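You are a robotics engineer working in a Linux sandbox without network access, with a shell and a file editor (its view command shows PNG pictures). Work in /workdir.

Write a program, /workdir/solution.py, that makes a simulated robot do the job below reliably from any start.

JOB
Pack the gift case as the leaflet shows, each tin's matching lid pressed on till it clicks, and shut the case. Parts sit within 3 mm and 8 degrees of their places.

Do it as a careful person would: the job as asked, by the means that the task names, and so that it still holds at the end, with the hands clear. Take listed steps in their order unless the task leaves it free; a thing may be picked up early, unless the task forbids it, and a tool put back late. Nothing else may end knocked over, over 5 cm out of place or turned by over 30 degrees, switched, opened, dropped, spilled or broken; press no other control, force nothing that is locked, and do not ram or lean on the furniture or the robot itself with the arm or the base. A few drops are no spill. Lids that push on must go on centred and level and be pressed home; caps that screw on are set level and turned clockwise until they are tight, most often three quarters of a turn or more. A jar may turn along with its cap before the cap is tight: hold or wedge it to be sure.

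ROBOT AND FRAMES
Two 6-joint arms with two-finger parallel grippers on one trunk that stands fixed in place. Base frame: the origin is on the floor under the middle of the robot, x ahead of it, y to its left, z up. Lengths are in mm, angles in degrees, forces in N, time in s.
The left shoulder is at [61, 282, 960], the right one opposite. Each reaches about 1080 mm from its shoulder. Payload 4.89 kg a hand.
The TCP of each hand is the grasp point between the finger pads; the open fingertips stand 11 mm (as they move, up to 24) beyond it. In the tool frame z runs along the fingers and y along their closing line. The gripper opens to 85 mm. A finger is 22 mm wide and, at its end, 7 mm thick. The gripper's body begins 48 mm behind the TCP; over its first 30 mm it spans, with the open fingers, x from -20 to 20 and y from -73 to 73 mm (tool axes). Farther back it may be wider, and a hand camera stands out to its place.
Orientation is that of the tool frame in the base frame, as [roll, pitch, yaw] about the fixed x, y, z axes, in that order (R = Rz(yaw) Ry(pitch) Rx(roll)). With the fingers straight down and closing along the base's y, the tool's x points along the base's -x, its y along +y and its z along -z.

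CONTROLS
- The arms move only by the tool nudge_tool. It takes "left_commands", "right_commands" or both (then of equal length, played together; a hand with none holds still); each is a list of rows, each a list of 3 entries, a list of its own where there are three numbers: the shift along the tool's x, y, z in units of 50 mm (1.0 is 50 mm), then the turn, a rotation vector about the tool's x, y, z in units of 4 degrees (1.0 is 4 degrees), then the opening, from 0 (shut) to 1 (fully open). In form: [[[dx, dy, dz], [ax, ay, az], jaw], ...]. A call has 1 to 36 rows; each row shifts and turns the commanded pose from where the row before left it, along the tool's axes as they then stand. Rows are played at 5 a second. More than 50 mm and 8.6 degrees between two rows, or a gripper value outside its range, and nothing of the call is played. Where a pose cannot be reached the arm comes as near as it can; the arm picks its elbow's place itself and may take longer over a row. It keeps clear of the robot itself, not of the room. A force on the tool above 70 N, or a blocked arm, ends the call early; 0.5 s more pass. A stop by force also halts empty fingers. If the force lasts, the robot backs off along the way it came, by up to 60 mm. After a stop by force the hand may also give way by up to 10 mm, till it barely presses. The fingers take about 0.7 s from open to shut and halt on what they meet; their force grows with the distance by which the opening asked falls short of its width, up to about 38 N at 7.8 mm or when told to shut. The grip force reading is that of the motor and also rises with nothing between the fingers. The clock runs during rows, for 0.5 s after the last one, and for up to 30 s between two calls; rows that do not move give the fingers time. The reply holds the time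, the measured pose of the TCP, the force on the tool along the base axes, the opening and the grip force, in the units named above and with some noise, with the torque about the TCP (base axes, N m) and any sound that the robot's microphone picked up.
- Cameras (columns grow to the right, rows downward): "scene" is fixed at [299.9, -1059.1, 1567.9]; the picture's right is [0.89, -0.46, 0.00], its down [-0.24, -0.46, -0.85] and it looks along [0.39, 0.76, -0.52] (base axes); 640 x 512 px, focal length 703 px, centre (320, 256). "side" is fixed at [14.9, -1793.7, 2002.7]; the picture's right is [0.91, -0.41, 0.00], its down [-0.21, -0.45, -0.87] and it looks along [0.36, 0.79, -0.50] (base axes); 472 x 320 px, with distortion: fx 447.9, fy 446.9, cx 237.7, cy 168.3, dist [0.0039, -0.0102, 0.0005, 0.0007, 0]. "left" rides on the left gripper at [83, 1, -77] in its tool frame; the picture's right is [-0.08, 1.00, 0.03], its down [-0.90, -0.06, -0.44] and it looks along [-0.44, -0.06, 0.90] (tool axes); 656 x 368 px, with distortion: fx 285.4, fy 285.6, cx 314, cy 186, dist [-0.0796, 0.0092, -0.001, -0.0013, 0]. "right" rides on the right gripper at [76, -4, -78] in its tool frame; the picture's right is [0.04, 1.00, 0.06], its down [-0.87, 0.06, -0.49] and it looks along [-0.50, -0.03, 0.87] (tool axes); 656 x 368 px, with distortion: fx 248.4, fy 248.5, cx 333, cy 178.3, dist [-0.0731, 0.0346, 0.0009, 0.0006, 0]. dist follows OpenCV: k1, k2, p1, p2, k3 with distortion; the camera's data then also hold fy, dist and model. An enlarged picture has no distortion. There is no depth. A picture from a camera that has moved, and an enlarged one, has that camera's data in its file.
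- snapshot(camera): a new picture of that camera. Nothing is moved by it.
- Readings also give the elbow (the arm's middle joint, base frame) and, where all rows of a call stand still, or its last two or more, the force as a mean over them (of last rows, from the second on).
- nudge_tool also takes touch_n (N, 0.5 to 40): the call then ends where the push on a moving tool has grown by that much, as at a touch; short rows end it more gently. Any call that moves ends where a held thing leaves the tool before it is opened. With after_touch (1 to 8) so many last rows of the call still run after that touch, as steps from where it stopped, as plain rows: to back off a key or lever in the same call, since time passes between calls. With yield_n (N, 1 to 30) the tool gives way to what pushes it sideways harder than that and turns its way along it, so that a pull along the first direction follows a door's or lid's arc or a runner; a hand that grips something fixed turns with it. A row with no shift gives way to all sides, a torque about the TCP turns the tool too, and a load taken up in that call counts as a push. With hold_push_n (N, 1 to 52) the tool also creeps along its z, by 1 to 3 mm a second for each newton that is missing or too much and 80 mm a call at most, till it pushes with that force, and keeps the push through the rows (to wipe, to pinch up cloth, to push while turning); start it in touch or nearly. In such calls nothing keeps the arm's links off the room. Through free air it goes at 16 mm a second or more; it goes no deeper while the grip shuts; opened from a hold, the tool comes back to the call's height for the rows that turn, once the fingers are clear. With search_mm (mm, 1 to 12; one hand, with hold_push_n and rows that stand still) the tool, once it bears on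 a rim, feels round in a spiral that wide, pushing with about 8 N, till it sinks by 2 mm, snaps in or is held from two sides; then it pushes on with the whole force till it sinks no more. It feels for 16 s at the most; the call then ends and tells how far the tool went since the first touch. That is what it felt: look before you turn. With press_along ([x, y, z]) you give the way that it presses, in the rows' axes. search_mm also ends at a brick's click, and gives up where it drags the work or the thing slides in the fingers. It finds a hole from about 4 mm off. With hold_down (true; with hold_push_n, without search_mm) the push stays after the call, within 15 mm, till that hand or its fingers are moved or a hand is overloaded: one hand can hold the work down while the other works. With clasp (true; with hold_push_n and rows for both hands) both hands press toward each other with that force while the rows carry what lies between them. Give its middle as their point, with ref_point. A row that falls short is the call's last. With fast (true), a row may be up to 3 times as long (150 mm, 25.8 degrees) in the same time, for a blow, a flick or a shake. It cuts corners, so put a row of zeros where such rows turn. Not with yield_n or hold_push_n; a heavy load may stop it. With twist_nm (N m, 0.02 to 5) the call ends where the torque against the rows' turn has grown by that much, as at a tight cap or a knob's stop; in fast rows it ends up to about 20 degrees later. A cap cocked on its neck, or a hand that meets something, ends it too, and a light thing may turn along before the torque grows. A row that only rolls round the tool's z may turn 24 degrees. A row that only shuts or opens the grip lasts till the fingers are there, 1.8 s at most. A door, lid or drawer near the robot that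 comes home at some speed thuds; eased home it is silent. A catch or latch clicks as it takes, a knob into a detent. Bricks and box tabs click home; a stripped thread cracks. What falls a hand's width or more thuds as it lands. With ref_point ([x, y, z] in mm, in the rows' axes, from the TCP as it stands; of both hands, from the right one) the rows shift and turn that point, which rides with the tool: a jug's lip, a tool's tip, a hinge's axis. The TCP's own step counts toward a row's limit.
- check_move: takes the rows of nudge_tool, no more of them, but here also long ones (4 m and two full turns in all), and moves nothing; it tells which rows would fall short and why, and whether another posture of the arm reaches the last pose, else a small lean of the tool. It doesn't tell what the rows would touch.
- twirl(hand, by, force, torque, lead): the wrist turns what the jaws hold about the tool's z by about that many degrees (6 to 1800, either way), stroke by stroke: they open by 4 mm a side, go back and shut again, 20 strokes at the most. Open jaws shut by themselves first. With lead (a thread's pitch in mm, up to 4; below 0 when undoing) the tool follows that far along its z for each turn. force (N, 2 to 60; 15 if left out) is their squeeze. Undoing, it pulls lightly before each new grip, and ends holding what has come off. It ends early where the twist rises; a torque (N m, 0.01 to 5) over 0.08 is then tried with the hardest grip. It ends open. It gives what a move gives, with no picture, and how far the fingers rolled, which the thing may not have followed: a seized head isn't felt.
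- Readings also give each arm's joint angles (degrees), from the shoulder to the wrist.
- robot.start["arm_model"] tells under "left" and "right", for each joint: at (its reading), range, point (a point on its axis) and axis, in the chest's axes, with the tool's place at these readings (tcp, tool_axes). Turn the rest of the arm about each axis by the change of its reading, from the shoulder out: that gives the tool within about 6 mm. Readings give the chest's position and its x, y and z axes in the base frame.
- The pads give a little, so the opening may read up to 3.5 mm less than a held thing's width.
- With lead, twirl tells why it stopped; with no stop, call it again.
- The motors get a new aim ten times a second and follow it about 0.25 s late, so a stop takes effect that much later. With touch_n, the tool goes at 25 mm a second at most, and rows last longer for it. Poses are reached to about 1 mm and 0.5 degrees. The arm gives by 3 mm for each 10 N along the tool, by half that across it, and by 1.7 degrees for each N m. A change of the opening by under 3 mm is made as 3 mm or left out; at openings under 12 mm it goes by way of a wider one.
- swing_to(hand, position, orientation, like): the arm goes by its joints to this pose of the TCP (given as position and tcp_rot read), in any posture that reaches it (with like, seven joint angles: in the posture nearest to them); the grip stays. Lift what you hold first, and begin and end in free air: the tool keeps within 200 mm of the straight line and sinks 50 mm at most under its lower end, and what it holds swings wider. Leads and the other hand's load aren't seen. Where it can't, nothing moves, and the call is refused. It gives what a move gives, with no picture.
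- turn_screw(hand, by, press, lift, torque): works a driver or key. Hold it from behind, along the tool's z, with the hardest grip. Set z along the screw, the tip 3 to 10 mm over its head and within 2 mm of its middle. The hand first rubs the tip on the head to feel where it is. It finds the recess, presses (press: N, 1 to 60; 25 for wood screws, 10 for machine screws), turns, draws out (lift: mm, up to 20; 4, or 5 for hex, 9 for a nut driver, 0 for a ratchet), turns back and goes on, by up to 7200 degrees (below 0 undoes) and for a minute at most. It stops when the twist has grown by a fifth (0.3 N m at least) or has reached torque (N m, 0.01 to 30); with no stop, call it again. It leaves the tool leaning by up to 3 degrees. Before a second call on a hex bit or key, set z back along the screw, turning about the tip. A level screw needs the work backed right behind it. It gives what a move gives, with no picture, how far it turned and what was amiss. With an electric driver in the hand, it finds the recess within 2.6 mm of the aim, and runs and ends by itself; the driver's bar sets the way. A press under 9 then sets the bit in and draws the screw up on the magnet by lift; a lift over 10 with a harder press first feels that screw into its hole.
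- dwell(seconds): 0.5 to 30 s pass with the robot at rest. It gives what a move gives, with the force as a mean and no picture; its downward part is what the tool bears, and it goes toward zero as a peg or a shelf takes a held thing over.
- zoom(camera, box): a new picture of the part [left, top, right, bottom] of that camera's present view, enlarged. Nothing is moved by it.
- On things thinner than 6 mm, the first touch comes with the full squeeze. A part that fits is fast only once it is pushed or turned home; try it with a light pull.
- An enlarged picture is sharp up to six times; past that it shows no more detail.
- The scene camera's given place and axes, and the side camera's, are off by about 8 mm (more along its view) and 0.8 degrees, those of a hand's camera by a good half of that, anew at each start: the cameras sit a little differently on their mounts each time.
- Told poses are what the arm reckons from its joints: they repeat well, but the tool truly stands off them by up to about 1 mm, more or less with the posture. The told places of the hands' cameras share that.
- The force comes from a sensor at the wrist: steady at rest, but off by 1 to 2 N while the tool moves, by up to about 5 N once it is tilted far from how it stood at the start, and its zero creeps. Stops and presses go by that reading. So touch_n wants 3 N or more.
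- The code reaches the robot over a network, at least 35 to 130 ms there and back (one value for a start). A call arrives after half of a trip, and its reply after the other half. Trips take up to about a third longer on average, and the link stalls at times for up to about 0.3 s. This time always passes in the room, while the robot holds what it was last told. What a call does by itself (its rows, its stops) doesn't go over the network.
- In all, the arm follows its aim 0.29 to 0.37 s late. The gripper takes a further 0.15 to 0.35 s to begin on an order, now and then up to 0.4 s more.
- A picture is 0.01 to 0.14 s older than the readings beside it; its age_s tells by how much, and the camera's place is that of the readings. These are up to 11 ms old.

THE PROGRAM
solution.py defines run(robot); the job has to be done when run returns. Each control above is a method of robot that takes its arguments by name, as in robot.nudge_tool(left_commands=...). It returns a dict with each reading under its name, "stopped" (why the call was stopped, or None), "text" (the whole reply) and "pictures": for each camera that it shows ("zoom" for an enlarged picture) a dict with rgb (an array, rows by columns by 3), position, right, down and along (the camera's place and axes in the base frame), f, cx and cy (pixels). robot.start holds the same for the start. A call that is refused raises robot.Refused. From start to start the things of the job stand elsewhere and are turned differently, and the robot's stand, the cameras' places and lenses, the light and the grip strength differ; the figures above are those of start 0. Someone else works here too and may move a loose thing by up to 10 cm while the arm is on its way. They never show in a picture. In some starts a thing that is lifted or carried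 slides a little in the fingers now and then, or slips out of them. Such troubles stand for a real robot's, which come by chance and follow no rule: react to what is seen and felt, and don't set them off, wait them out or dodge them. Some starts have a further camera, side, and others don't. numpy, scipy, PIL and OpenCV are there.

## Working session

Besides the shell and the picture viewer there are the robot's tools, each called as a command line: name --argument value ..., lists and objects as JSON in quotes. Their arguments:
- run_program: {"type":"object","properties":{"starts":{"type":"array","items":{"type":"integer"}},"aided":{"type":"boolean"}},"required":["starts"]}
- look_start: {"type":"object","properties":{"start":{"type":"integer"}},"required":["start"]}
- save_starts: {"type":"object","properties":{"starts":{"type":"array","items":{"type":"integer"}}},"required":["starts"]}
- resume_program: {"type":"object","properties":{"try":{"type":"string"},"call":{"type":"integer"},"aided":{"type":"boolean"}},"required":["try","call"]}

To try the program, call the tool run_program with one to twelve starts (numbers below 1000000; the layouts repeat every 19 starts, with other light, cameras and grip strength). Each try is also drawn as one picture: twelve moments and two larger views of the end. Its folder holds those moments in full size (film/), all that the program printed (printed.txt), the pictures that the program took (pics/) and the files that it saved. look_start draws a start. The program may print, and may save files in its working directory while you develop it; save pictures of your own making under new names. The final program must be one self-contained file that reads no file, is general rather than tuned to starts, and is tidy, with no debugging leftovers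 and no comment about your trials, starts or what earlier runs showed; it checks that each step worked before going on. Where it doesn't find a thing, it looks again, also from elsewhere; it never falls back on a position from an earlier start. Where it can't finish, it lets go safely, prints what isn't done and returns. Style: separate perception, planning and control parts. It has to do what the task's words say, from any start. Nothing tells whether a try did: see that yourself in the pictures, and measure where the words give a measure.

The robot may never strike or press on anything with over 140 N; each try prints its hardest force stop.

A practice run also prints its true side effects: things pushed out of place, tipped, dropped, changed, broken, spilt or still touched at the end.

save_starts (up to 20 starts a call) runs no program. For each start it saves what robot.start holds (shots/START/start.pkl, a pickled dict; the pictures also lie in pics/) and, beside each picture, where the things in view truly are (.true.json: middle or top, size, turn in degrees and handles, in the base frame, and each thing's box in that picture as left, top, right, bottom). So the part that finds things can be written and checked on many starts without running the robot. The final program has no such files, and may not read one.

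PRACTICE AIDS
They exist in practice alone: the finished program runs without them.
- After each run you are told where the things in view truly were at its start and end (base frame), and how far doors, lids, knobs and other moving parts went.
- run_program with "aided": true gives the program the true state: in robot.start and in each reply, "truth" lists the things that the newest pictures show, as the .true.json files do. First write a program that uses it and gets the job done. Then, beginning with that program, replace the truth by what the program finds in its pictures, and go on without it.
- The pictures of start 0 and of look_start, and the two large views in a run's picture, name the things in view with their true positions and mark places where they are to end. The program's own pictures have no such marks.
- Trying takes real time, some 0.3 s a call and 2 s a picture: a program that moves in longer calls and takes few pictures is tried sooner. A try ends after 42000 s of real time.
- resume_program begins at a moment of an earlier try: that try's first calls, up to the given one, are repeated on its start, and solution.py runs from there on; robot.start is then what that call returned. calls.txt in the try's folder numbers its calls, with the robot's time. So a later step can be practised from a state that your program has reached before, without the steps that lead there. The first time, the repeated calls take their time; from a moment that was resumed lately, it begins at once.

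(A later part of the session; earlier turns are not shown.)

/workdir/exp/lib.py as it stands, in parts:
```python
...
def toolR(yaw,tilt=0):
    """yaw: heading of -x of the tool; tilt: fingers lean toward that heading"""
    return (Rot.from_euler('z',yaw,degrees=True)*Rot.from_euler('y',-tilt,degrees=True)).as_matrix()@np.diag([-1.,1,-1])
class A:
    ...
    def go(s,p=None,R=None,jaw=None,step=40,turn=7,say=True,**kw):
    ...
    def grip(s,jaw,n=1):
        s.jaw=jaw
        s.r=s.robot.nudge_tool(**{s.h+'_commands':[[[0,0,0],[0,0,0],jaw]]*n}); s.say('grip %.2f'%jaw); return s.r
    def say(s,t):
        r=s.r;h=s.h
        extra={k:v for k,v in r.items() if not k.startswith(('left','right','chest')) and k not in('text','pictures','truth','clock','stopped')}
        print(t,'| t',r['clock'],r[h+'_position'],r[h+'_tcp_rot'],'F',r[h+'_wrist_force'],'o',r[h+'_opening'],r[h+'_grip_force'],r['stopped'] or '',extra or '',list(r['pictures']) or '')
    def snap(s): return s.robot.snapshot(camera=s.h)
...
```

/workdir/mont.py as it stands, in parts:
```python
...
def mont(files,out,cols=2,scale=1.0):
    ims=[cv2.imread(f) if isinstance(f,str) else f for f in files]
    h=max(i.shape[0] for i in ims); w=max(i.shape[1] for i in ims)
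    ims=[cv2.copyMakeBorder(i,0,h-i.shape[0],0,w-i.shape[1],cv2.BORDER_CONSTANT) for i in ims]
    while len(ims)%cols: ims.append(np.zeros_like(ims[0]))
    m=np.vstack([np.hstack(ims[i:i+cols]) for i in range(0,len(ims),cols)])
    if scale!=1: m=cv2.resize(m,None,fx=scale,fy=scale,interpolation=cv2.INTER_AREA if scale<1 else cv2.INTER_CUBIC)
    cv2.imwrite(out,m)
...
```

View /workdir/view/m1.png

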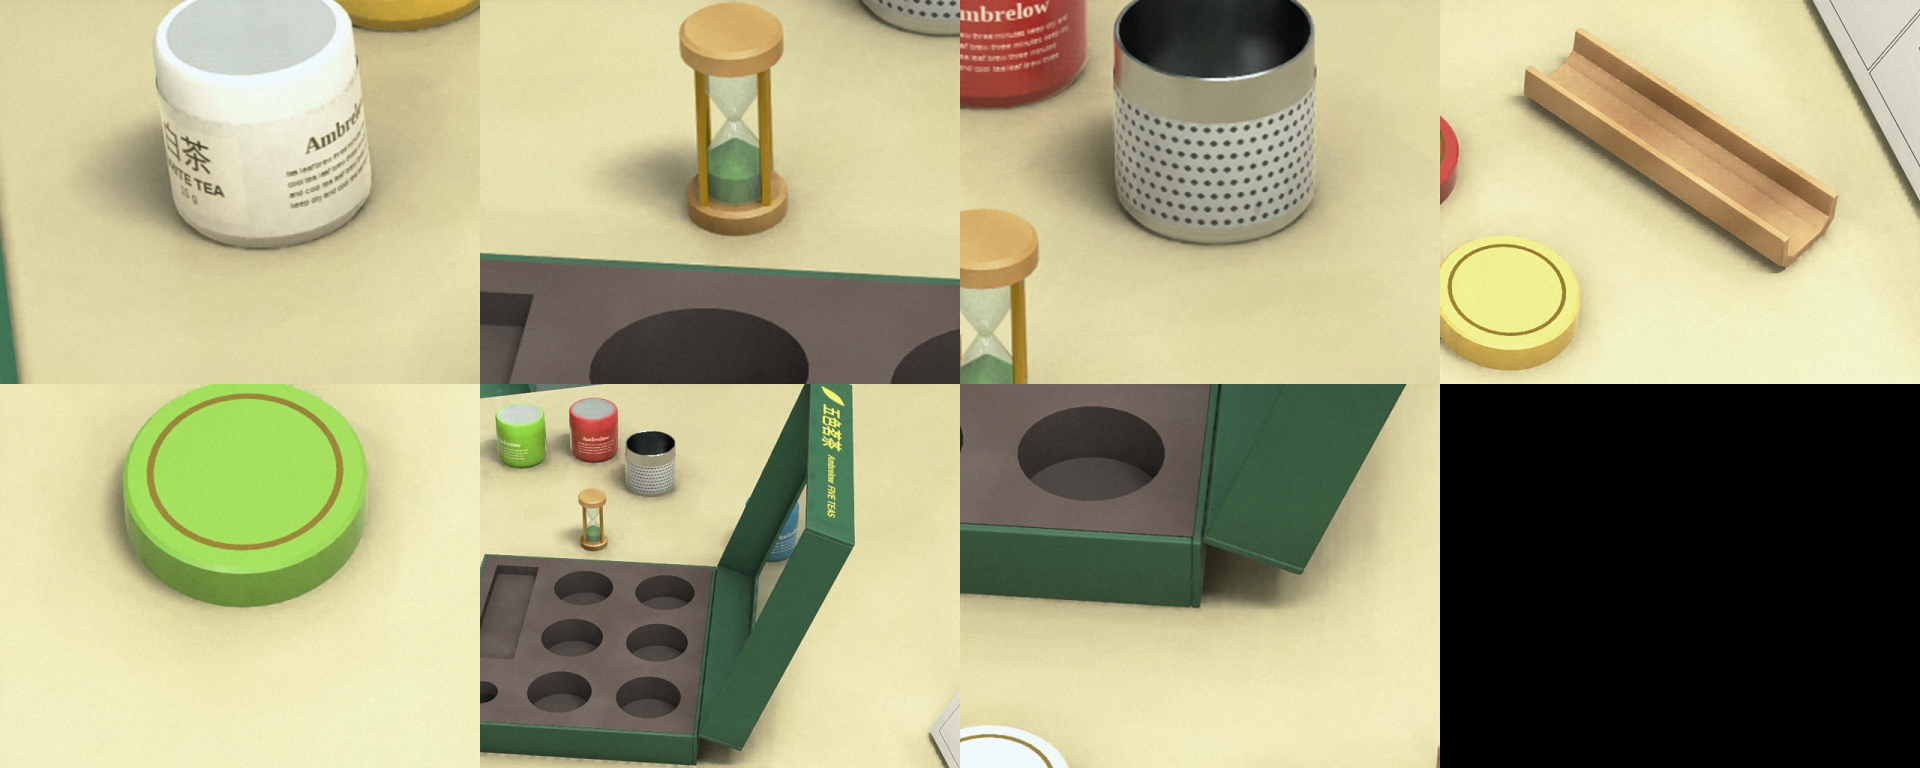

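View /workdir/view/m.png

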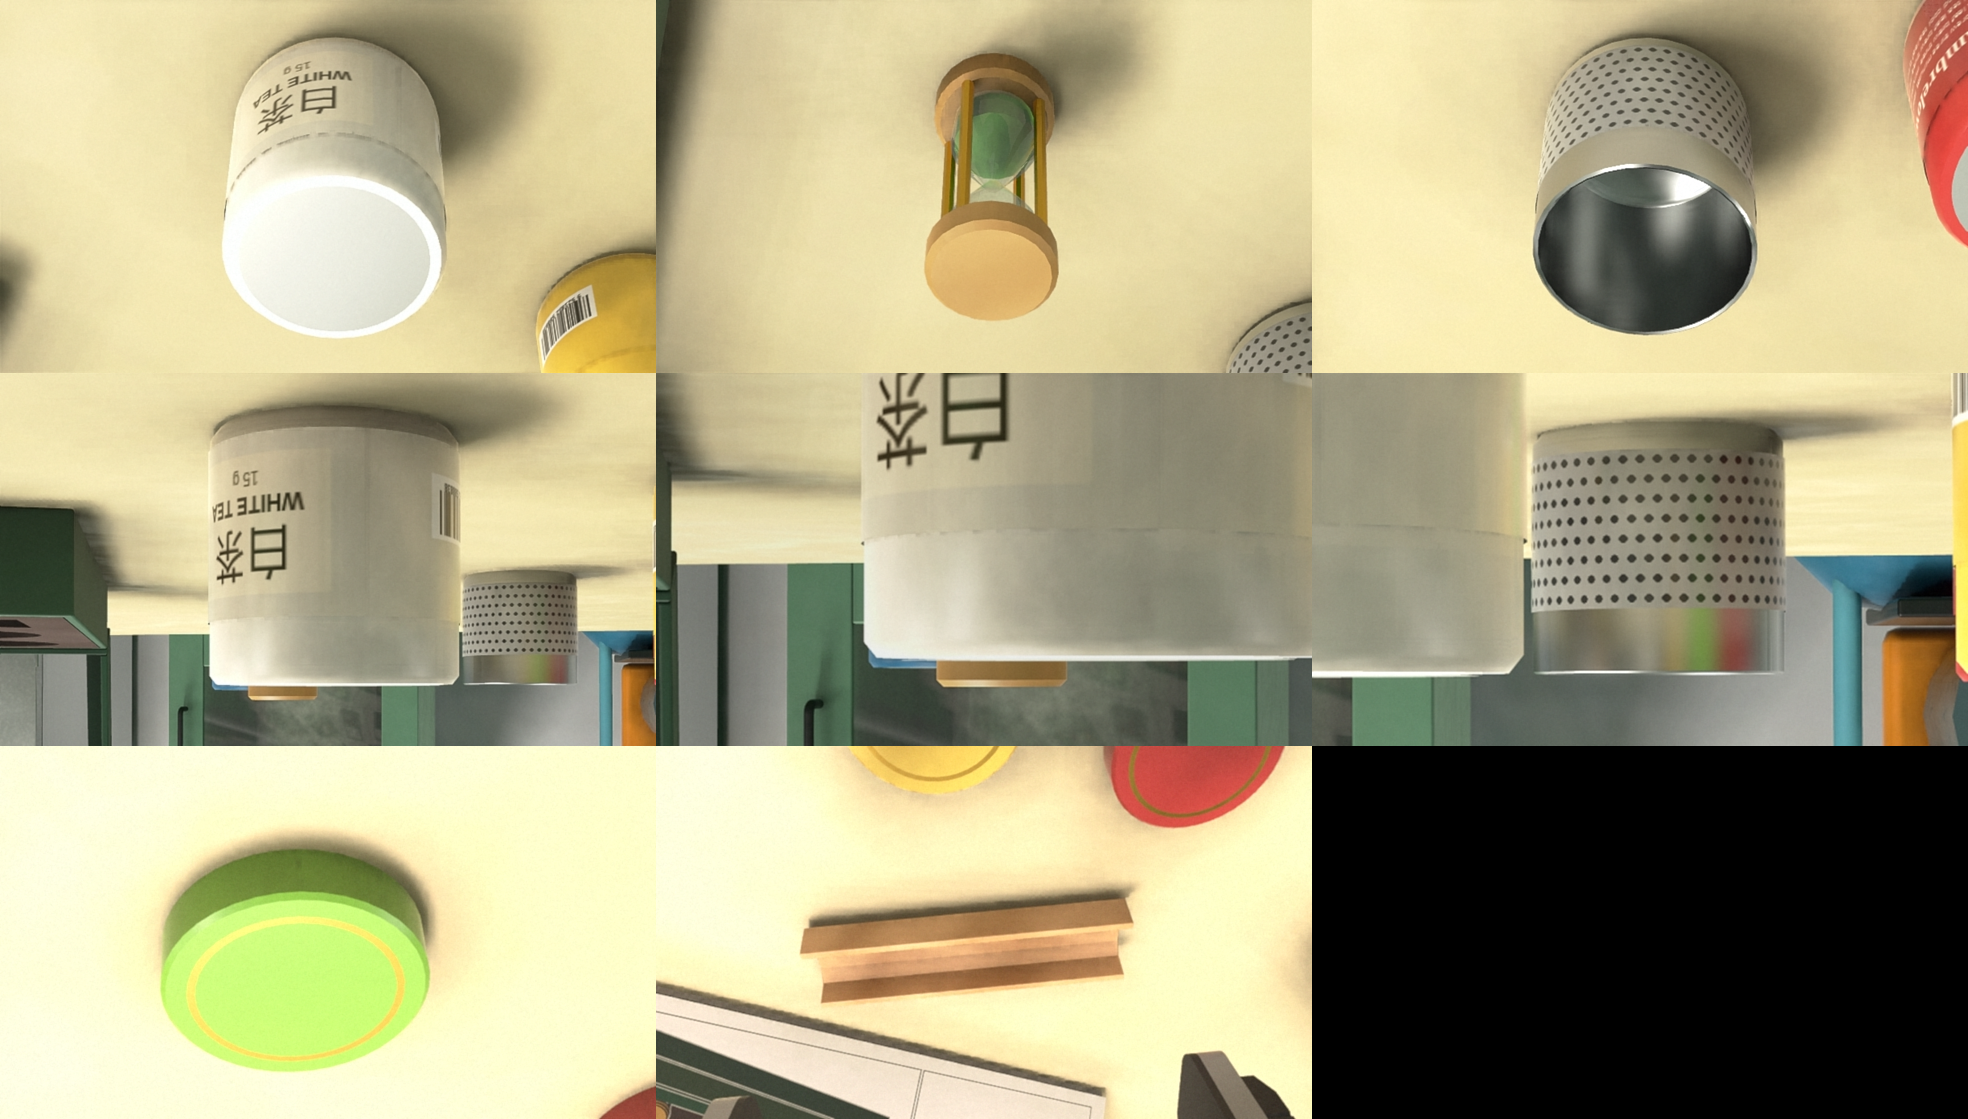

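```bash
cd /workdir; cat > exp/cam.py <<'E'
import numpy as np, cv2
class View:
    def __init__(s,p):
        s.rgb=p['rgb']; s.pos=np.array(p['position'],float)
        R=np.array([p['right'],p['down'],p['along']],float).T
        U,_,V=np.linalg.svd(R); s.R=U@V
        s.f=p['f']; s.fy=p.get('fy',p['f']); s.cx=p['cx']; s.cy=p['cy']; s.dist=np.array(p.get('dist',[0]*5),float)
    def project(s,P):
        c=(np.asarray(P,float)-s.pos)@s.R; x=c[...,0]/c[...,2]; y=c[...,1]/c[...,2]
        k1,k2,p1,p2,k3=s.dist; r2=x*x+y*y; k=1+r2*(k1+r2*(k2+r2*k3))
        xd=x*k+2*p1*x*y+p2*(r2+2*x*x); yd=y*k+p1*(r2+2*y*y)+2*p2*x*y
        return np.stack([s.cx+s.f*xd,s.cy+s.fy*yd],-1)
    def sample(s,P):
        uv=s.project(P).astype(np.float32)
        return cv2.remap(s.rgb,uv[...,0],uv[...,1],cv2.INTER_CUBIC)
E
cat > /tmp/a.py <<'E'
import sys; sys.path[:0]=['exp','.']
import pickle,mont,numpy as np,cv2
from cam import View
d=pickle.load(open('runs/004_start3/e2.pkl','rb'))
ims=[]
a=np.radians(-101.4); ex=np.array([np.cos(a),np.sin(a),0]); ey=np.array([-np.sin(a),np.cos(a),0])
g=(np.arange(640)-320)/2.5
X,Y=np.meshgrid(g,-g)
for x in d:
    if x['tag']=='case':
        v=View(x['pic'])
        im=v.sample(np.array([794,146,762.])+X[...,None]*ex+Y[...,None]*ey)[:,:,::-1].copy()
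        ims.append(im)
mont.mont(ims,'view/m.png',3,1)
E
python3 /tmp/a.py
```

```text
(no output)
```

View /workdir/view/m.png

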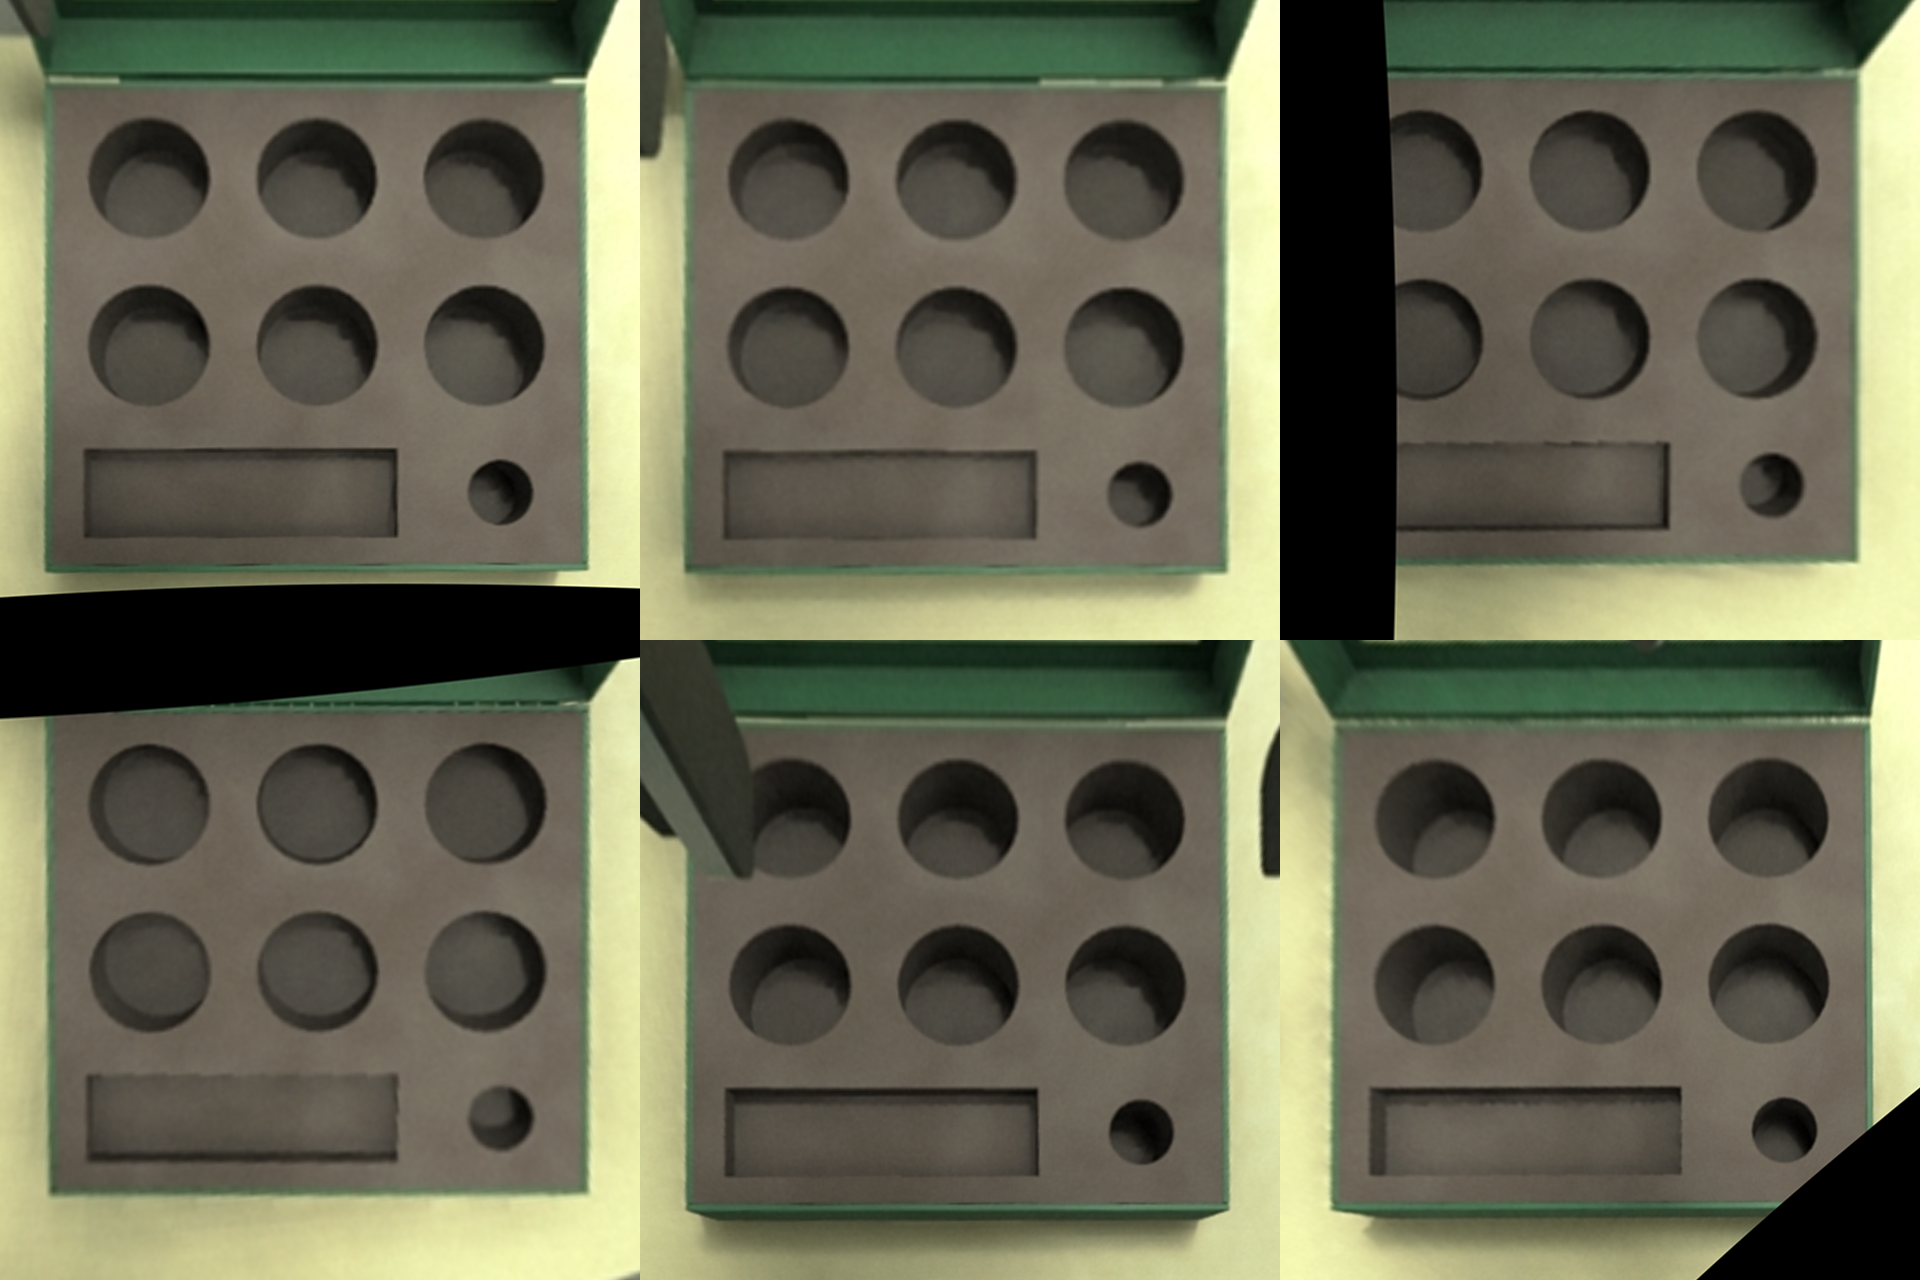

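```bash
cd /workdir
cat > exp/e3.py <<'E'
def tip(w): return 24.2-57.15*(1-np.sqrt(1-(w/114.3-0.087)**2))
def tr(robot,cam,names):
    for t in robot.snapshot(camera=cam)['truth']:
        if t['name'] in names and np.hypot(t['centre'][0]-794,t['centre'][1]-146)<130: print('   TRUTH',t['name'],t['centre'],t.get('yaw'),t.get('tilt'),t.get('foot_top_z'))
def run(robot):
    L=A(robot,'left'); R=A(robot,'right')
    s=1.015; a=np.radians(-101.4); ex=np.array([np.cos(a),np.sin(a),0]); ey=np.array([-np.sin(a),np.cos(a),0]); T=734
    C=np.array([794,146,0.])
    def raw(a,d,rv=(0,0,0),n=1,**kw):
        a.r=robot.nudge_tool(**{a.h+'_commands':[[[x/50 for x in d],[x/4 for x in rv],a.jaw]]*n},**kw); a.say('raw %s %s x%d %s'%(d,rv,n,kw))
    L.go([730,330,850],toolR(0))
    for d in ([0,0,0],[0.2,0,0],[0.2,0,0],[0.2,0,0],[0,0.3,0],[0,0.3,0],[0,-0.3,0],[0,-0.3,0],[0,-0.3,0],[30,0,0],[-30,0,0],[0,30,0],[0,-30,0],[0,0,30],[0,0,-30]): raw(L,d)
    L.go([730,330,850],toolR(0),jaw=0.0)
    L.go([730,330,775],toolR(0))
    for w in (0,25,50,65):
        L.grip(w/85); L.go([730,330,740],toolR(0),touch_n=4,step=3); raw(L,[0,0,0],n=2); raw(L,[0,0,-15])
    L.go([730,330,850],toolR(0))
    L.go([644,342,850],toolR(-11)); L.go([644,342,T+31+21],toolR(-11));L.go([644,342,T+31+21],toolR(-11))
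    L.grip(40/85); L.go([644,342,850],toolR(-11))
    P=C+s*(-8*ey)
    L.go(P+[0,0,850],toolR(-11)); L.go(P+[0,0,T+52+34],toolR(-11));L.go(P+[0,0,T+52+34],toolR(-11))
    tr(robot,'scene',['gift tin'])
    L.go(P+[0,0,T+48],toolR(-11),touch_n=6,step=3); print(L.r['text'])
    tr(robot,'scene',['gift tin','gift case'])
    L.grip(58/85); raw(L,[0,0,-30],n=3); tr(robot,'left',['gift tin'])
    L.go([600,400,1000],toolR(0))
    R.go([794,-63,850],toolR(-11),jaw=68/85); R.go([794,-63,T+22.5],toolR(-11)); R.go([794,-63,T+22.5],toolR(-11))
    R.grip(0); R.go([794,-63,850],toolR(-11)); R.snap(); robot.zoom(camera='right',box=[230,170,430,330])
    R.go(P+[0,0,850],toolR(-11)); R.snap(); R.go(P+[0,0,T+22.5+58],toolR(-11));R.go(P+[0,0,T+22.5+58],toolR(-11)); R.snap()
    tr(robot,'scene',['gift tin','gift tin lid'])
    R.go(P+[0,0,T+22.5+35],toolR(-11),touch_n=4,step=2); tr(robot,'scene',['gift tin','gift tin lid'])
    for i in range(12):
        raw(R,[0,0,1.5])
        if R.r['right_wrist_force'][2]>45: break
    tr(robot,'scene',['gift tin','gift tin lid'])
    raw(R,[0,0,-10])
    R.grip(62/85); raw(R,[0,0,-30],n=2); tr(robot,'right',['gift tin','gift tin lid','gift case'])
E
cat exp/lib.py exp/e3.py > solution.py
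```

```text
(no output)
```

run_program --starts '[3]' --aided true

```text
start 3: the program ran to its end; ended at 95 s after 82 calls; force stops 0; side effects: none; picture: runs/005_start3/film.png
truly, at the start (base frame, mm): gift case middle [794.0, 146.0, 748.0], turned -101.0 degrees; gift tin middle [756.0, 476.0, 757.0], turned -146.0 degrees; gift tin middle [827.0, 480.0, 757.0], turned -110.0 degrees; gift tin middle [675.0, 436.0, 757.0], turned 106.0 degrees; gift tin middle [969.0, 295.0, 757.0], turned -74.0 degrees; gift tin middle [644.0, 342.0, 757.0], turned -50.0 degrees; tea infuser middle [875.0, 413.0, 756.0], turned -162.0 degrees; sand timer middle [815.0, 319.0, 759.0], turned -51.0 degrees; bamboo scoop middle [981.0, -106.0, 743.0], turned 129.0 degrees; gift tin lid middle [792.0, -188.0, 740.0], turned -33.0 degrees; gift tin lid middle [874.0, -97.0, 740.0], turned -175.0 degrees; gift tin lid middle [906.0, -169.0, 740.0], turned 180.0 degrees; gift tin lid middle [688.0, -58.0, 740.0], turned -94.0 degrees; gift tin lid middle [794.0, -63.0, 740.0], turned -126.0 degrees; gift case lid middle [948.0, 115.0, 846.0], turned to 110.0 degrees (shut 0.0, open 110.0)
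truly, at the end (base frame, mm): gift case middle [794.0, 146.0, 748.0], turned -101.0 degrees; gift tin middle [756.0, 476.0, 757.0], turned -146.0 degrees; gift tin middle [827.0, 480.0, 757.0], turned -110.0 degrees; gift tin middle [675.0, 436.0, 757.0], turned 106.0 degrees; gift tin middle [969.0, 295.0, 757.0], turned -74.0 degrees; gift tin middle [597.0, 294.0, 757.0], turned -63.0 degrees; tea infuser middle [875.0, 413.0, 756.0], turned -162.0 degrees; sand timer middle [815.0, 319.0, 759.0], turned -51.0 degrees; bamboo scoop middle [981.0, -106.0, 743.0], turned 129.0 degrees; gift tin lid middle [792.0, -188.0, 740.0], turned -33.0 degrees; gift tin lid middle [874.0, -97.0, 740.0], turned -175.0 degrees; gift tin lid middle [906.0, -169.0, 740.0], turned 180.0 degrees; gift tin lid middle [688.0, -58.0, 740.0], turned -94.0 degrees; gift tin lid middle [786.0, 148.0, 768.0], turned -126.0 degrees; gift case lid middle [948.0, 115.0, 846.0], turned to 110.0 degrees (shut 0.0, open 110.0)
truly, parts that move: gift case lid turns from 0 (shut) to 110 (open) degrees: 110 at the start, 110 to 110 on the way, 110 at the end
7.6 850. ] | t 73.2 [785.5, 141.9, 850.2] [179.9, 0.4, 169.0] F [0.2, -0.4, 0.1] o 52.1 33.9   
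go [786.  147.6 814.5] | t 74.2 [786.2, 146.5, 814.5] [179.9, -0.1, 169.0] F [0.1, -0.3, -0.1] o 52.1 33.8   
go [786.  147.6 814.5] | t 75.1 [785.4, 147.6, 814.2] [179.9, -0.1, 169.0] F [0.3, -0.2, 0.0] o 52.1 34.0   
   TRUTH gift tin lid [785.0, 148.0, 798.0] -126.0 0 [792.0, 804.0]
go [786.  147.6 791.5] | t 78.3 [787.7, 147.5, 791.4] [-180.0, 0.4, 169.0] F [0.3, -0.2, -0.3] o 52.1 33.6   
   TRUTH gift tin lid [787.0, 148.0, 775.0] -126.0 0 [769.0, 781.0]
raw [0, 0, 1.5] (0, 0, 0) x1 {} | t 79.3 [787.5, 147.8, 789.7] [180.0, 0.3, 169.0] F [-0.1, -0.3, 0.0] o 52.1 33.9   
raw [0, 0, 1.5] (0, 0, 0) x1 {} | t 80.2 [787.5, 147.7, 788.8] [180.0, 0.3, 169.0] F [0.1, -0.2, 0.4] o 52.1 33.3   
raw [0, 0, 1.5] (0, 0, 0) x1 {} | t 81.1 [787.3, 147.4, 786.8] [180.0, 0.3, 169.0] F [0.0, -0.2, 0.5] o 52.1 33.3   
raw [0, 0, 1.5] (0, 0, 0) x1 {} | t 82.0 [787.4, 147.7, 785.7] [180.0, 0.3, 169.0] F [-0.1, -0.4, 0.4] o 52.1 33.4   
raw [0, 0, 1.5] (0, 0, 0) x1 {} | t 83.8 [787.3, 147.4, 784.7] [180.0, 0.3, 169.0] F [0.0, -0.2, 2.4] o 52.1 34.5   
raw [0, 0, 1.5] (0, 0, 0) x1 {} | t 84.7 [787.0, 147.4, 783.8] [180.0, 0.3, 169.0] F [-1.3, -0.8, 6.8] o 52.1 33.4   
raw [0, 0, 1.5] (0, 0, 0) x1 {} | t 85.6 [787.1, 147.7, 783.5] [180.0, 0.3, 169.0] F [-0.2, -1.7, 7.1] o 52.1 33.2   
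raw [0, 0, 1.5] (0, 0, 0) x1 {} | t 86.5 [787.0, 147.7, 783.5] [-180.0, 0.4, 169.0] F [0.8, 0.5, 9.7] o 52.1 33.7   
raw [0, 0, 1.5] (0, 0, 0) x1 {} | t 87.4 [787.0, 147.7, 783.5] [-180.0, 0.4, 169.0] F [0.7, 0.5, 11.6] o 52.1 34.0   
raw [0, 0, 1.5] (0, 0, 0) x1 {} | t 88.3 [787.0, 147.7, 783.5] [-180.0, 0.4, 169.0] F [0.9, 0.6, 14.6] o 52.1 33.5   
raw [0, 0, 1.5] (0, 0, 0) x1 {} | t 89.2 [787.0, 147.7, 783.4] [-180.0, 0.4, 169.0] F [0.9, 1.0, 16.5] o 52.1 33.4   
raw [0, 0, 1.5] (0, 0, 0) x1 {} | t 90.2 [787.0, 147.6, 783.4] [-180.0, 0.5, 169.0] F [1.0, 1.0, 19.6] o 52.1 34.0   
   TRUTH gift tin lid [787.0, 148.0, 768.0] -126.0 0 [762.0, 774.0]
raw [0, 0, -10] (0, 0, 0) x1 {} | t 91.2 [787.0, 147.6, 783.6] [180.0, 0.3, 169.0] F [0.7, 0.3, 3.8] o 52.1 33.1   
grip 0.73 | t 93.3 [787.0, 147.6, 783.6] [180.0, 0.4, 169.0] F [0.0, -0.6, -0.3] o 61.9 0.0   
raw [0, 0, -30] (0, 0, 0) x2 {} | t 94.4 [786.2, 146.8, 823.5] [179.9, 0.4, 169.0] F [0.5, 0.3, 0.2] o 61.9 0.0   
   TRUTH gift case [794.0, 146.0, 748.0] -101.0 0 [734.0, 762.0]
   TRUTH gift tin lid [786.0, 148.0, 768.0] -126.0 0 [762.0, 774.0]
```

```bash
cd /workdir; cat runs/005_start3/printed.txt | grep -v '^\(left\|right\|chest\)'
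```

```text
go [730. 330. 850.] | t 1.7 [729.6, 329.2, 849.3] [179.9, -0.1, -180.0] F [0.0, -0.2, 0.4] o 85.1 0.2   
raw [0, 0, 0] (0, 0, 0) x1 {} | t 2.6 [729.6, 329.6, 849.7] [-180.0, 0.0, -180.0] F [-0.3, 0.4, 0.2] o 85.1 0.0   
raw [0.2, 0, 0] (0, 0, 0) x1 {} | t 3.5 [729.6, 329.6, 849.7] [-180.0, 0.0, -180.0] F [-0.4, 0.2, 0.4] o 85.1 0.1   
raw [0.2, 0, 0] (0, 0, 0) x1 {} | t 4.4 [729.6, 329.6, 849.7] [-180.0, 0.0, -180.0] F [-0.7, 0.3, 0.2] o 85.1 0.0   
raw [0.2, 0, 0] (0, 0, 0) x1 {} | t 5.3 [729.6, 329.6, 849.7] [-180.0, 0.0, -180.0] F [-0.3, 0.4, 0.3] o 85.1 0.0   
raw [0, 0.3, 0] (0, 0, 0) x1 {} | t 6.2 [729.6, 329.6, 849.7] [-180.0, 0.0, -180.0] F [-0.5, 0.3, 0.5] o 85.1 0.1   
raw [0, 0.3, 0] (0, 0, 0) x1 {} | t 7.1 [730.1, 330.6, 849.8] [-180.0, 0.0, -180.0] F [-0.2, -0.1, -0.2] o 85.1 0.1   
raw [0, -0.3, 0] (0, 0, 0) x1 {} | t 8.0 [730.1, 330.5, 849.8] [-180.0, 0.0, -180.0] F [-0.3, -0.2, -0.1] o 85.1 0.1   
raw [0, -0.3, 0] (0, 0, 0) x1 {} | t 8.9 [730.0, 329.8, 849.8] [-180.0, 0.0, -180.0] F [-0.1, -0.1, 0.4] o 85.1 0.0   
raw [0, -0.3, 0] (0, 0, 0) x1 {} | t 9.8 [730.0, 329.9, 849.8] [-180.0, 0.0, -180.0] F [-0.4, 0.1, 0.1] o 85.1 0.2   
raw [30, 0, 0] (0, 0, 0) x1 {} | t 10.7 [699.7, 329.5, 849.6] [-180.0, 0.1, -180.0] F [0.2, -0.1, 0.2] o 85.1 0.0   
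raw [-30, 0, 0] (0, 0, 0) x1 {} | t 11.6 [730.0, 329.4, 850.1] [-180.0, -0.1, -180.0] F [0.1, 0.2, -0.3] o 85.1 0.0   
raw [0, 30, 0] (0, 0, 0) x1 {} | t 12.6 [729.4, 359.3, 850.6] [-179.9, 0.0, -180.0] F [0.0, -0.2, -0.1] o 85.1 0.1   
raw [0, -30, 0] (0, 0, 0) x1 {} | t 13.5 [729.2, 329.6, 850.3] [179.9, 0.0, -179.9] F [-0.2, -0.3, 0.0] o 85.1 0.0   
raw [0, 0, 30] (0, 0, 0) x1 {} | t 14.4 [729.3, 329.4, 820.5] [-180.0, 0.0, -180.0] F [-0.5, -0.1, 0.6] o 85.1 0.1   
raw [0, 0, -30] (0, 0, 0) x1 {} | t 15.3 [729.4, 329.9, 849.6] [-180.0, 0.0, -180.0] F [-0.2, 0.3, -0.2] o 85.1 0.0   
go [730. 330. 850.] | t 17.2 [730.2, 329.1, 850.3] [-180.0, 0.0, -180.0] F [-0.2, -0.2, 0.0] o 0.0 26.2   
go [730. 330. 775.] | t 18.3 [729.7, 330.5, 775.2] [-180.0, 0.0, -180.0] F [-0.5, -0.3, 0.4] o 0.0 26.0   
grip 0.00 | t 19.2 [729.6, 330.5, 775.2] [-180.0, 0.0, -180.0] F [-0.4, 0.1, 0.2] o 0.0 26.6   
go [730. 330. 740.] | t 21.5 [729.6, 330.6, 757.6] [-180.0, 0.0, -180.0] F [-0.3, -0.4, 0.8] o 0.0 26.7 stopped in row 8 (left hand): the force on the tool changed by as much as was asked; the commanded pose now lies on the row's line, as far along as the tool got {'stopped in row 8 (left hand)': "the force on the tool changed by as much as was asked; the commanded pose now lies on the row's line, as far along as the tool got"} 
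raw [0, 0, 0] (0, 0, 0) x2 {} | t 22.6 [729.6, 330.6, 757.6] [-180.0, 0.0, -180.0] F [-0.3, 0.0, 0.3] o 0.0 26.3   
raw [0, 0, -15] (0, 0, 0) x1 {} | t 23.5 [730.8, 330.5, 772.9] [-180.0, 0.0, -180.0] F [-0.3, 0.1, -0.5] o 0.0 26.8   
grip 0.29 | t 25.0 [730.5, 330.4, 772.8] [-180.0, 0.0, -180.0] F [-0.4, 0.2, 0.1] o 24.9 0.1   
go [730. 330. 740.] | t 27.0 [730.3, 330.4, 757.5] [-180.0, 0.0, -180.0] F [-0.3, 0.1, 1.3] o 24.9 0.0 stopped in row 7 (left hand): the force on the tool changed by as much as was asked; the commanded pose now lies on the row's line, as far along as the tool got {'stopped in row 7 (left hand)': "the force on the tool changed by as much as was asked; the commanded pose now lies on the row's line, as far along as the tool got"} 
raw [0, 0, 0] (0, 0, 0) x2 {} | t 28.1 [730.3, 330.4, 757.5] [-180.0, 0.0, -180.0] F [-0.3, 0.0, 0.8] o 24.9 0.0   
raw [0, 0, -15] (0, 0, 0) x1 {} | t 29.0 [730.5, 330.5, 772.2] [-180.0, 0.0, -180.0] F [0.0, -0.1, -0.2] o 24.9 0.1   
grip 0.59 | t 30.5 [730.4, 330.4, 772.5] [-180.0, 0.0, -180.0] F [0.1, -0.3, -0.4] o 50.0 0.1   
go [730. 330. 740.] | t 32.8 [730.1, 330.4, 754.7] [-180.0, 0.0, -180.0] F [-0.3, -0.4, 0.9] o 50.0 0.0 stopped in row 8 (left hand): the force on the tool changed by as much as was asked; the commanded pose now lies on the row's line, as far along as the tool got {'stopped in row 8 (left hand)': "the force on the tool changed by as much as was asked; the commanded pose now lies on the row's line, as far along as the tool got"} 
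raw [0, 0, 0] (0, 0, 0) x2 {} | t 33.9 [730.1, 330.4, 754.7] [-180.0, 0.0, -180.0] F [0.1, -0.1, 0.3] o 50.0 0.1   
raw [0, 0, -15] (0, 0, 0) x1 {} | t 34.8 [730.5, 330.3, 769.9] [-180.0, 0.1, -180.0] F [-0.2, 0.0, -0.4] o 50.0 0.1   
grip 0.76 | t 36.1 [730.5, 330.2, 770.0] [-180.0, 0.0, -180.0] F [0.1, -0.1, -0.4] o 64.8 0.1   
go [730. 330. 740.] | t 38.5 [730.2, 330.5, 751.3] [-180.0, 0.0, -180.0] F [-0.1, -0.4, 1.1] o 64.8 0.1 stopped in row 9 (left hand): the force on the tool changed by as much as was asked; the commanded pose now lies on the row's line, as far along as the tool got {'stopped in row 9 (left hand)': "the force on the tool changed by as much as was asked; the commanded pose now lies on the row's line, as far along as the tool got"} 
raw [0, 0, 0] (0, 0, 0) x2 {} | t 39.5 [730.2, 330.5, 751.3] [-180.0, 0.0, -180.0] F [-0.3, -0.2, 0.6] o 64.8 0.0   
raw [0, 0, -15] (0, 0, 0) x1 {} | t 40.5 [729.9, 330.4, 766.6] [-180.0, 0.1, -180.0] F [-0.6, -0.5, -0.4] o 64.8 0.1   
go [730. 330. 850.] | t 41.8 [729.8, 330.4, 850.2] [-180.0, 0.1, -180.0] F [-0.3, 0.1, 0.0] o 64.8 0.0   
go [644. 342. 850.] | t 43.0 [644.4, 341.4, 850.2] [-179.9, -0.1, 169.0] F [0.0, -0.1, 0.0] o 64.8 0.1   
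go [644. 342. 786.] | t 44.1 [644.1, 342.6, 785.7] [-179.9, -0.3, 169.0] F [-0.3, -0.2, 0.6] o 64.8 0.1   
go [644. 342. 786.] | t 45.0 [644.0, 341.8, 785.6] [-180.0, 0.2, 169.0] F [-0.1, -0.5, 0.1] o 64.8 0.0   
grip 0.47 | t 47.4 [644.1, 341.8, 785.7] [-180.0, 0.2, 169.0] F [0.0, -0.6, 0.1] o 46.4 20.6   
go [644. 342. 850.] | t 48.5 [643.3, 341.4, 851.0] [-180.0, 0.0, 169.0] F [-0.7, 0.0, -0.6] o 46.4 19.9   
go [786.  147.6 850. ] | t 49.8 [710.4, 251.2, 850.2] [179.8, -0.2, 169.0] F [-0.4, 0.2, 0.1] o 39.1 0.1 stopped in row 4 (left hand): the held thing left the tool; the commanded pose is now the measured one {'stopped in row 4 (left hand)': 'the held thing left the tool; the commanded pose is now the measured one'} 
go [786.  147.6 820. ] | t 52.2 [785.6, 148.0, 820.3] [-179.9, -0.1, 169.0] F [-0.3, 0.0, -0.4] o 39.1 0.0   
go [786.  147.6 820. ] | t 53.9 [786.4, 146.9, 819.7] [-179.9, -0.1, 169.0] F [-0.5, 0.3, 0.3] o 39.1 0.2   
go [786.  147.6 782. ] | t 57.7 [786.7, 147.7, 784.9] [179.7, 0.2, 169.0] F [-0.3, 0.5, 1.4] o 39.1 0.0 stopped in row 13 (left hand): the force on the tool changed by as much as was asked; the commanded pose now lies on the row's line, as far along as the tool got {'stopped in row 13 (left hand)': "the force on the tool changed by as much as was asked; the commanded pose now lies on the row's line, as far along as the tool got"} 
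clock: 57.7
stopped in row 13 (left hand): the force on the tool changed by as much as was asked; the commanded pose now lies on the row's line, as far along as the tool got
   TRUTH gift case [794.0, 146.0, 748.0] -101.0 0 [734.0, 762.0]
grip 0.68 | t 59.0 [786.7, 147.7, 784.9] [179.7, 0.2, 169.0] F [0.1, 0.0, 0.4] o 58.3 0.0   
raw [0, 0, -30] (0, 0, 0) x3 {} | t 60.4 [786.5, 147.7, 874.3] [179.7, 0.2, 169.0] F [-0.2, -0.1, -0.2] o 58.3 0.1   
go [ 600.  400. 1000.] | t 63.1 [599.8, 399.6, 1000.0] [-179.9, -0.2, -180.0] F [-0.2, -0.6, -0.5] o 58.3 0.0   
go [794. -63. 850.] | t 65.4 [794.0, -63.5, 849.8] [-180.0, 0.0, 169.0] F [-0.3, 0.0, 0.4] o 68.4 0.1   
go [794.  -63.  756.5] | t 66.7 [793.2, -63.2, 756.9] [-180.0, -0.1, 169.0] F [0.3, -0.4, 0.2] o 68.4 0.1   
go [794.  -63.  756.5] | t 67.6 [794.3, -63.0, 756.4] [-180.0, -0.1, 169.0] F [-0.3, -0.3, 0.3] o 68.4 0.1   
grip 0.00 | t 69.7 [794.3, -62.8, 756.4] [-180.0, -0.1, 169.0] F [-0.2, -0.1, 0.1] o 52.1 33.9   
go [794. -63. 850.] | t 71.0 [794.2, -62.9, 849.4] [-180.0, -0.1, 169.0] F [-0.1, -0.3, -0.2] o 52.1 33.7   
go [786.  147.6 850. ] | t 73.2 [785.5, 141.9, 850.2] [179.9, 0.4, 169.0] F [0.2, -0.4, 0.1] o 52.1 33.9   
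go [786.  147.6 814.5] | t 74.2 [786.2, 146.5, 814.5] [179.9, -0.1, 169.0] F [0.1, -0.3, -0.1] o 52.1 33.8   
go [786.  147.6 814.5] | t 75.1 [785.4, 147.6, 814.2] [179.9, -0.1, 169.0] F [0.3, -0.2, 0.0] o 52.1 34.0   
   TRUTH gift tin lid [785.0, 148.0, 798.0] -126.0 0 [792.0, 804.0]
go [786.  147.6 791.5] | t 78.3 [787.7, 147.5, 791.4] [-180.0, 0.4, 169.0] F [0.3, -0.2, -0.3] o 52.1 33.6   
   TRUTH gift tin lid [787.0, 148.0, 775.0] -126.0 0 [769.0, 781.0]
raw [0, 0, 1.5] (0, 0, 0) x1 {} | t 79.3 [787.5, 147.8, 789.7] [180.0, 0.3, 169.0] F [-0.1, -0.3, 0.0] o 52.1 33.9   
raw [0, 0, 1.5] (0, 0, 0) x1 {} | t 80.2 [787.5, 147.7, 788.8] [180.0, 0.3, 169.0] F [0.1, -0.2, 0.4] o 52.1 33.3   
raw [0, 0, 1.5] (0, 0, 0) x1 {} | t 81.1 [787.3, 147.4, 786.8] [180.0, 0.3, 169.0] F [0.0, -0.2, 0.5] o 52.1 33.3   
raw [0, 0, 1.5] (0, 0, 0) x1 {} | t 82.0 [787.4, 147.7, 785.7] [180.0, 0.3, 169.0] F [-0.1, -0.4, 0.4] o 52.1 33.4   
raw [0, 0, 1.5] (0, 0, 0) x1 {} | t 83.8 [787.3, 147.4, 784.7] [180.0, 0.3, 169.0] F [0.0, -0.2, 2.4] o 52.1 34.5   
raw [0, 0, 1.5] (0, 0, 0) x1 {} | t 84.7 [787.0, 147.4, 783.8] [180.0, 0.3, 169.0] F [-1.3, -0.8, 6.8] o 52.1 33.4   
raw [0, 0, 1.5] (0, 0, 0) x1 {} | t 85.6 [787.1, 147.7, 783.5] [180.0, 0.3, 169.0] F [-0.2, -1.7, 7.1] o 52.1 33.2   
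raw [0, 0, 1.5] (0, 0, 0) x1 {} | t 86.5 [787.0, 147.7, 783.5] [-180.0, 0.4, 169.0] F [0.8, 0.5, 9.7] o 52.1 33.7   
raw [0, 0, 1.5] (0, 0, 0) x1 {} | t 87.4 [787.0, 147.7, 783.5] [-180.0, 0.4, 169.0] F [0.7, 0.5, 11.6] o 52.1 34.0   
raw [0, 0, 1.5] (0, 0, 0) x1 {} | t 88.3 [787.0, 147.7, 783.5] [-180.0, 0.4, 169.0] F [0.9, 0.6, 14.6] o 52.1 33.5   
raw [0, 0, 1.5] (0, 0, 0) x1 {} | t 89.2 [787.0, 147.7, 783.4] [-180.0, 0.4, 169.0] F [0.9, 1.0, 16.5] o 52.1 33.4   
raw [0, 0, 1.5] (0, 0, 0) x1 {} | t 90.2 [787.0, 147.6, 783.4] [-180.0, 0.5, 169.0] F [1.0, 1.0, 19.6] o 52.1 34.0   
   TRUTH gift tin lid [787.0, 148.0, 768.0] -126.0 0 [762.0, 774.0]
raw [0, 0, -10] (0, 0, 0) x1 {} | t 91.2 [787.0, 147.6, 783.6] [180.0, 0.3, 169.0] F [0.7, 0.3, 3.8] o 52.1 33.1   
grip 0.73 | t 93.3 [787.0, 147.6, 783.6] [180.0, 0.4, 169.0] F [0.0, -0.6, -0.3] o 61.9 0.0   
raw [0, 0, -30] (0, 0, 0) x2 {} | t 94.4 [786.2, 146.8, 823.5] [179.9, 0.4, 169.0] F [0.5, 0.3, 0.2] o 61.9 0.0   
   TRUTH gift case [794.0, 146.0, 748.0] -101.0 0 [734.0, 762.0]
   TRUTH gift tin lid [786.0, 148.0, 768.0] -126.0 0 [762.0, 774.0]
```

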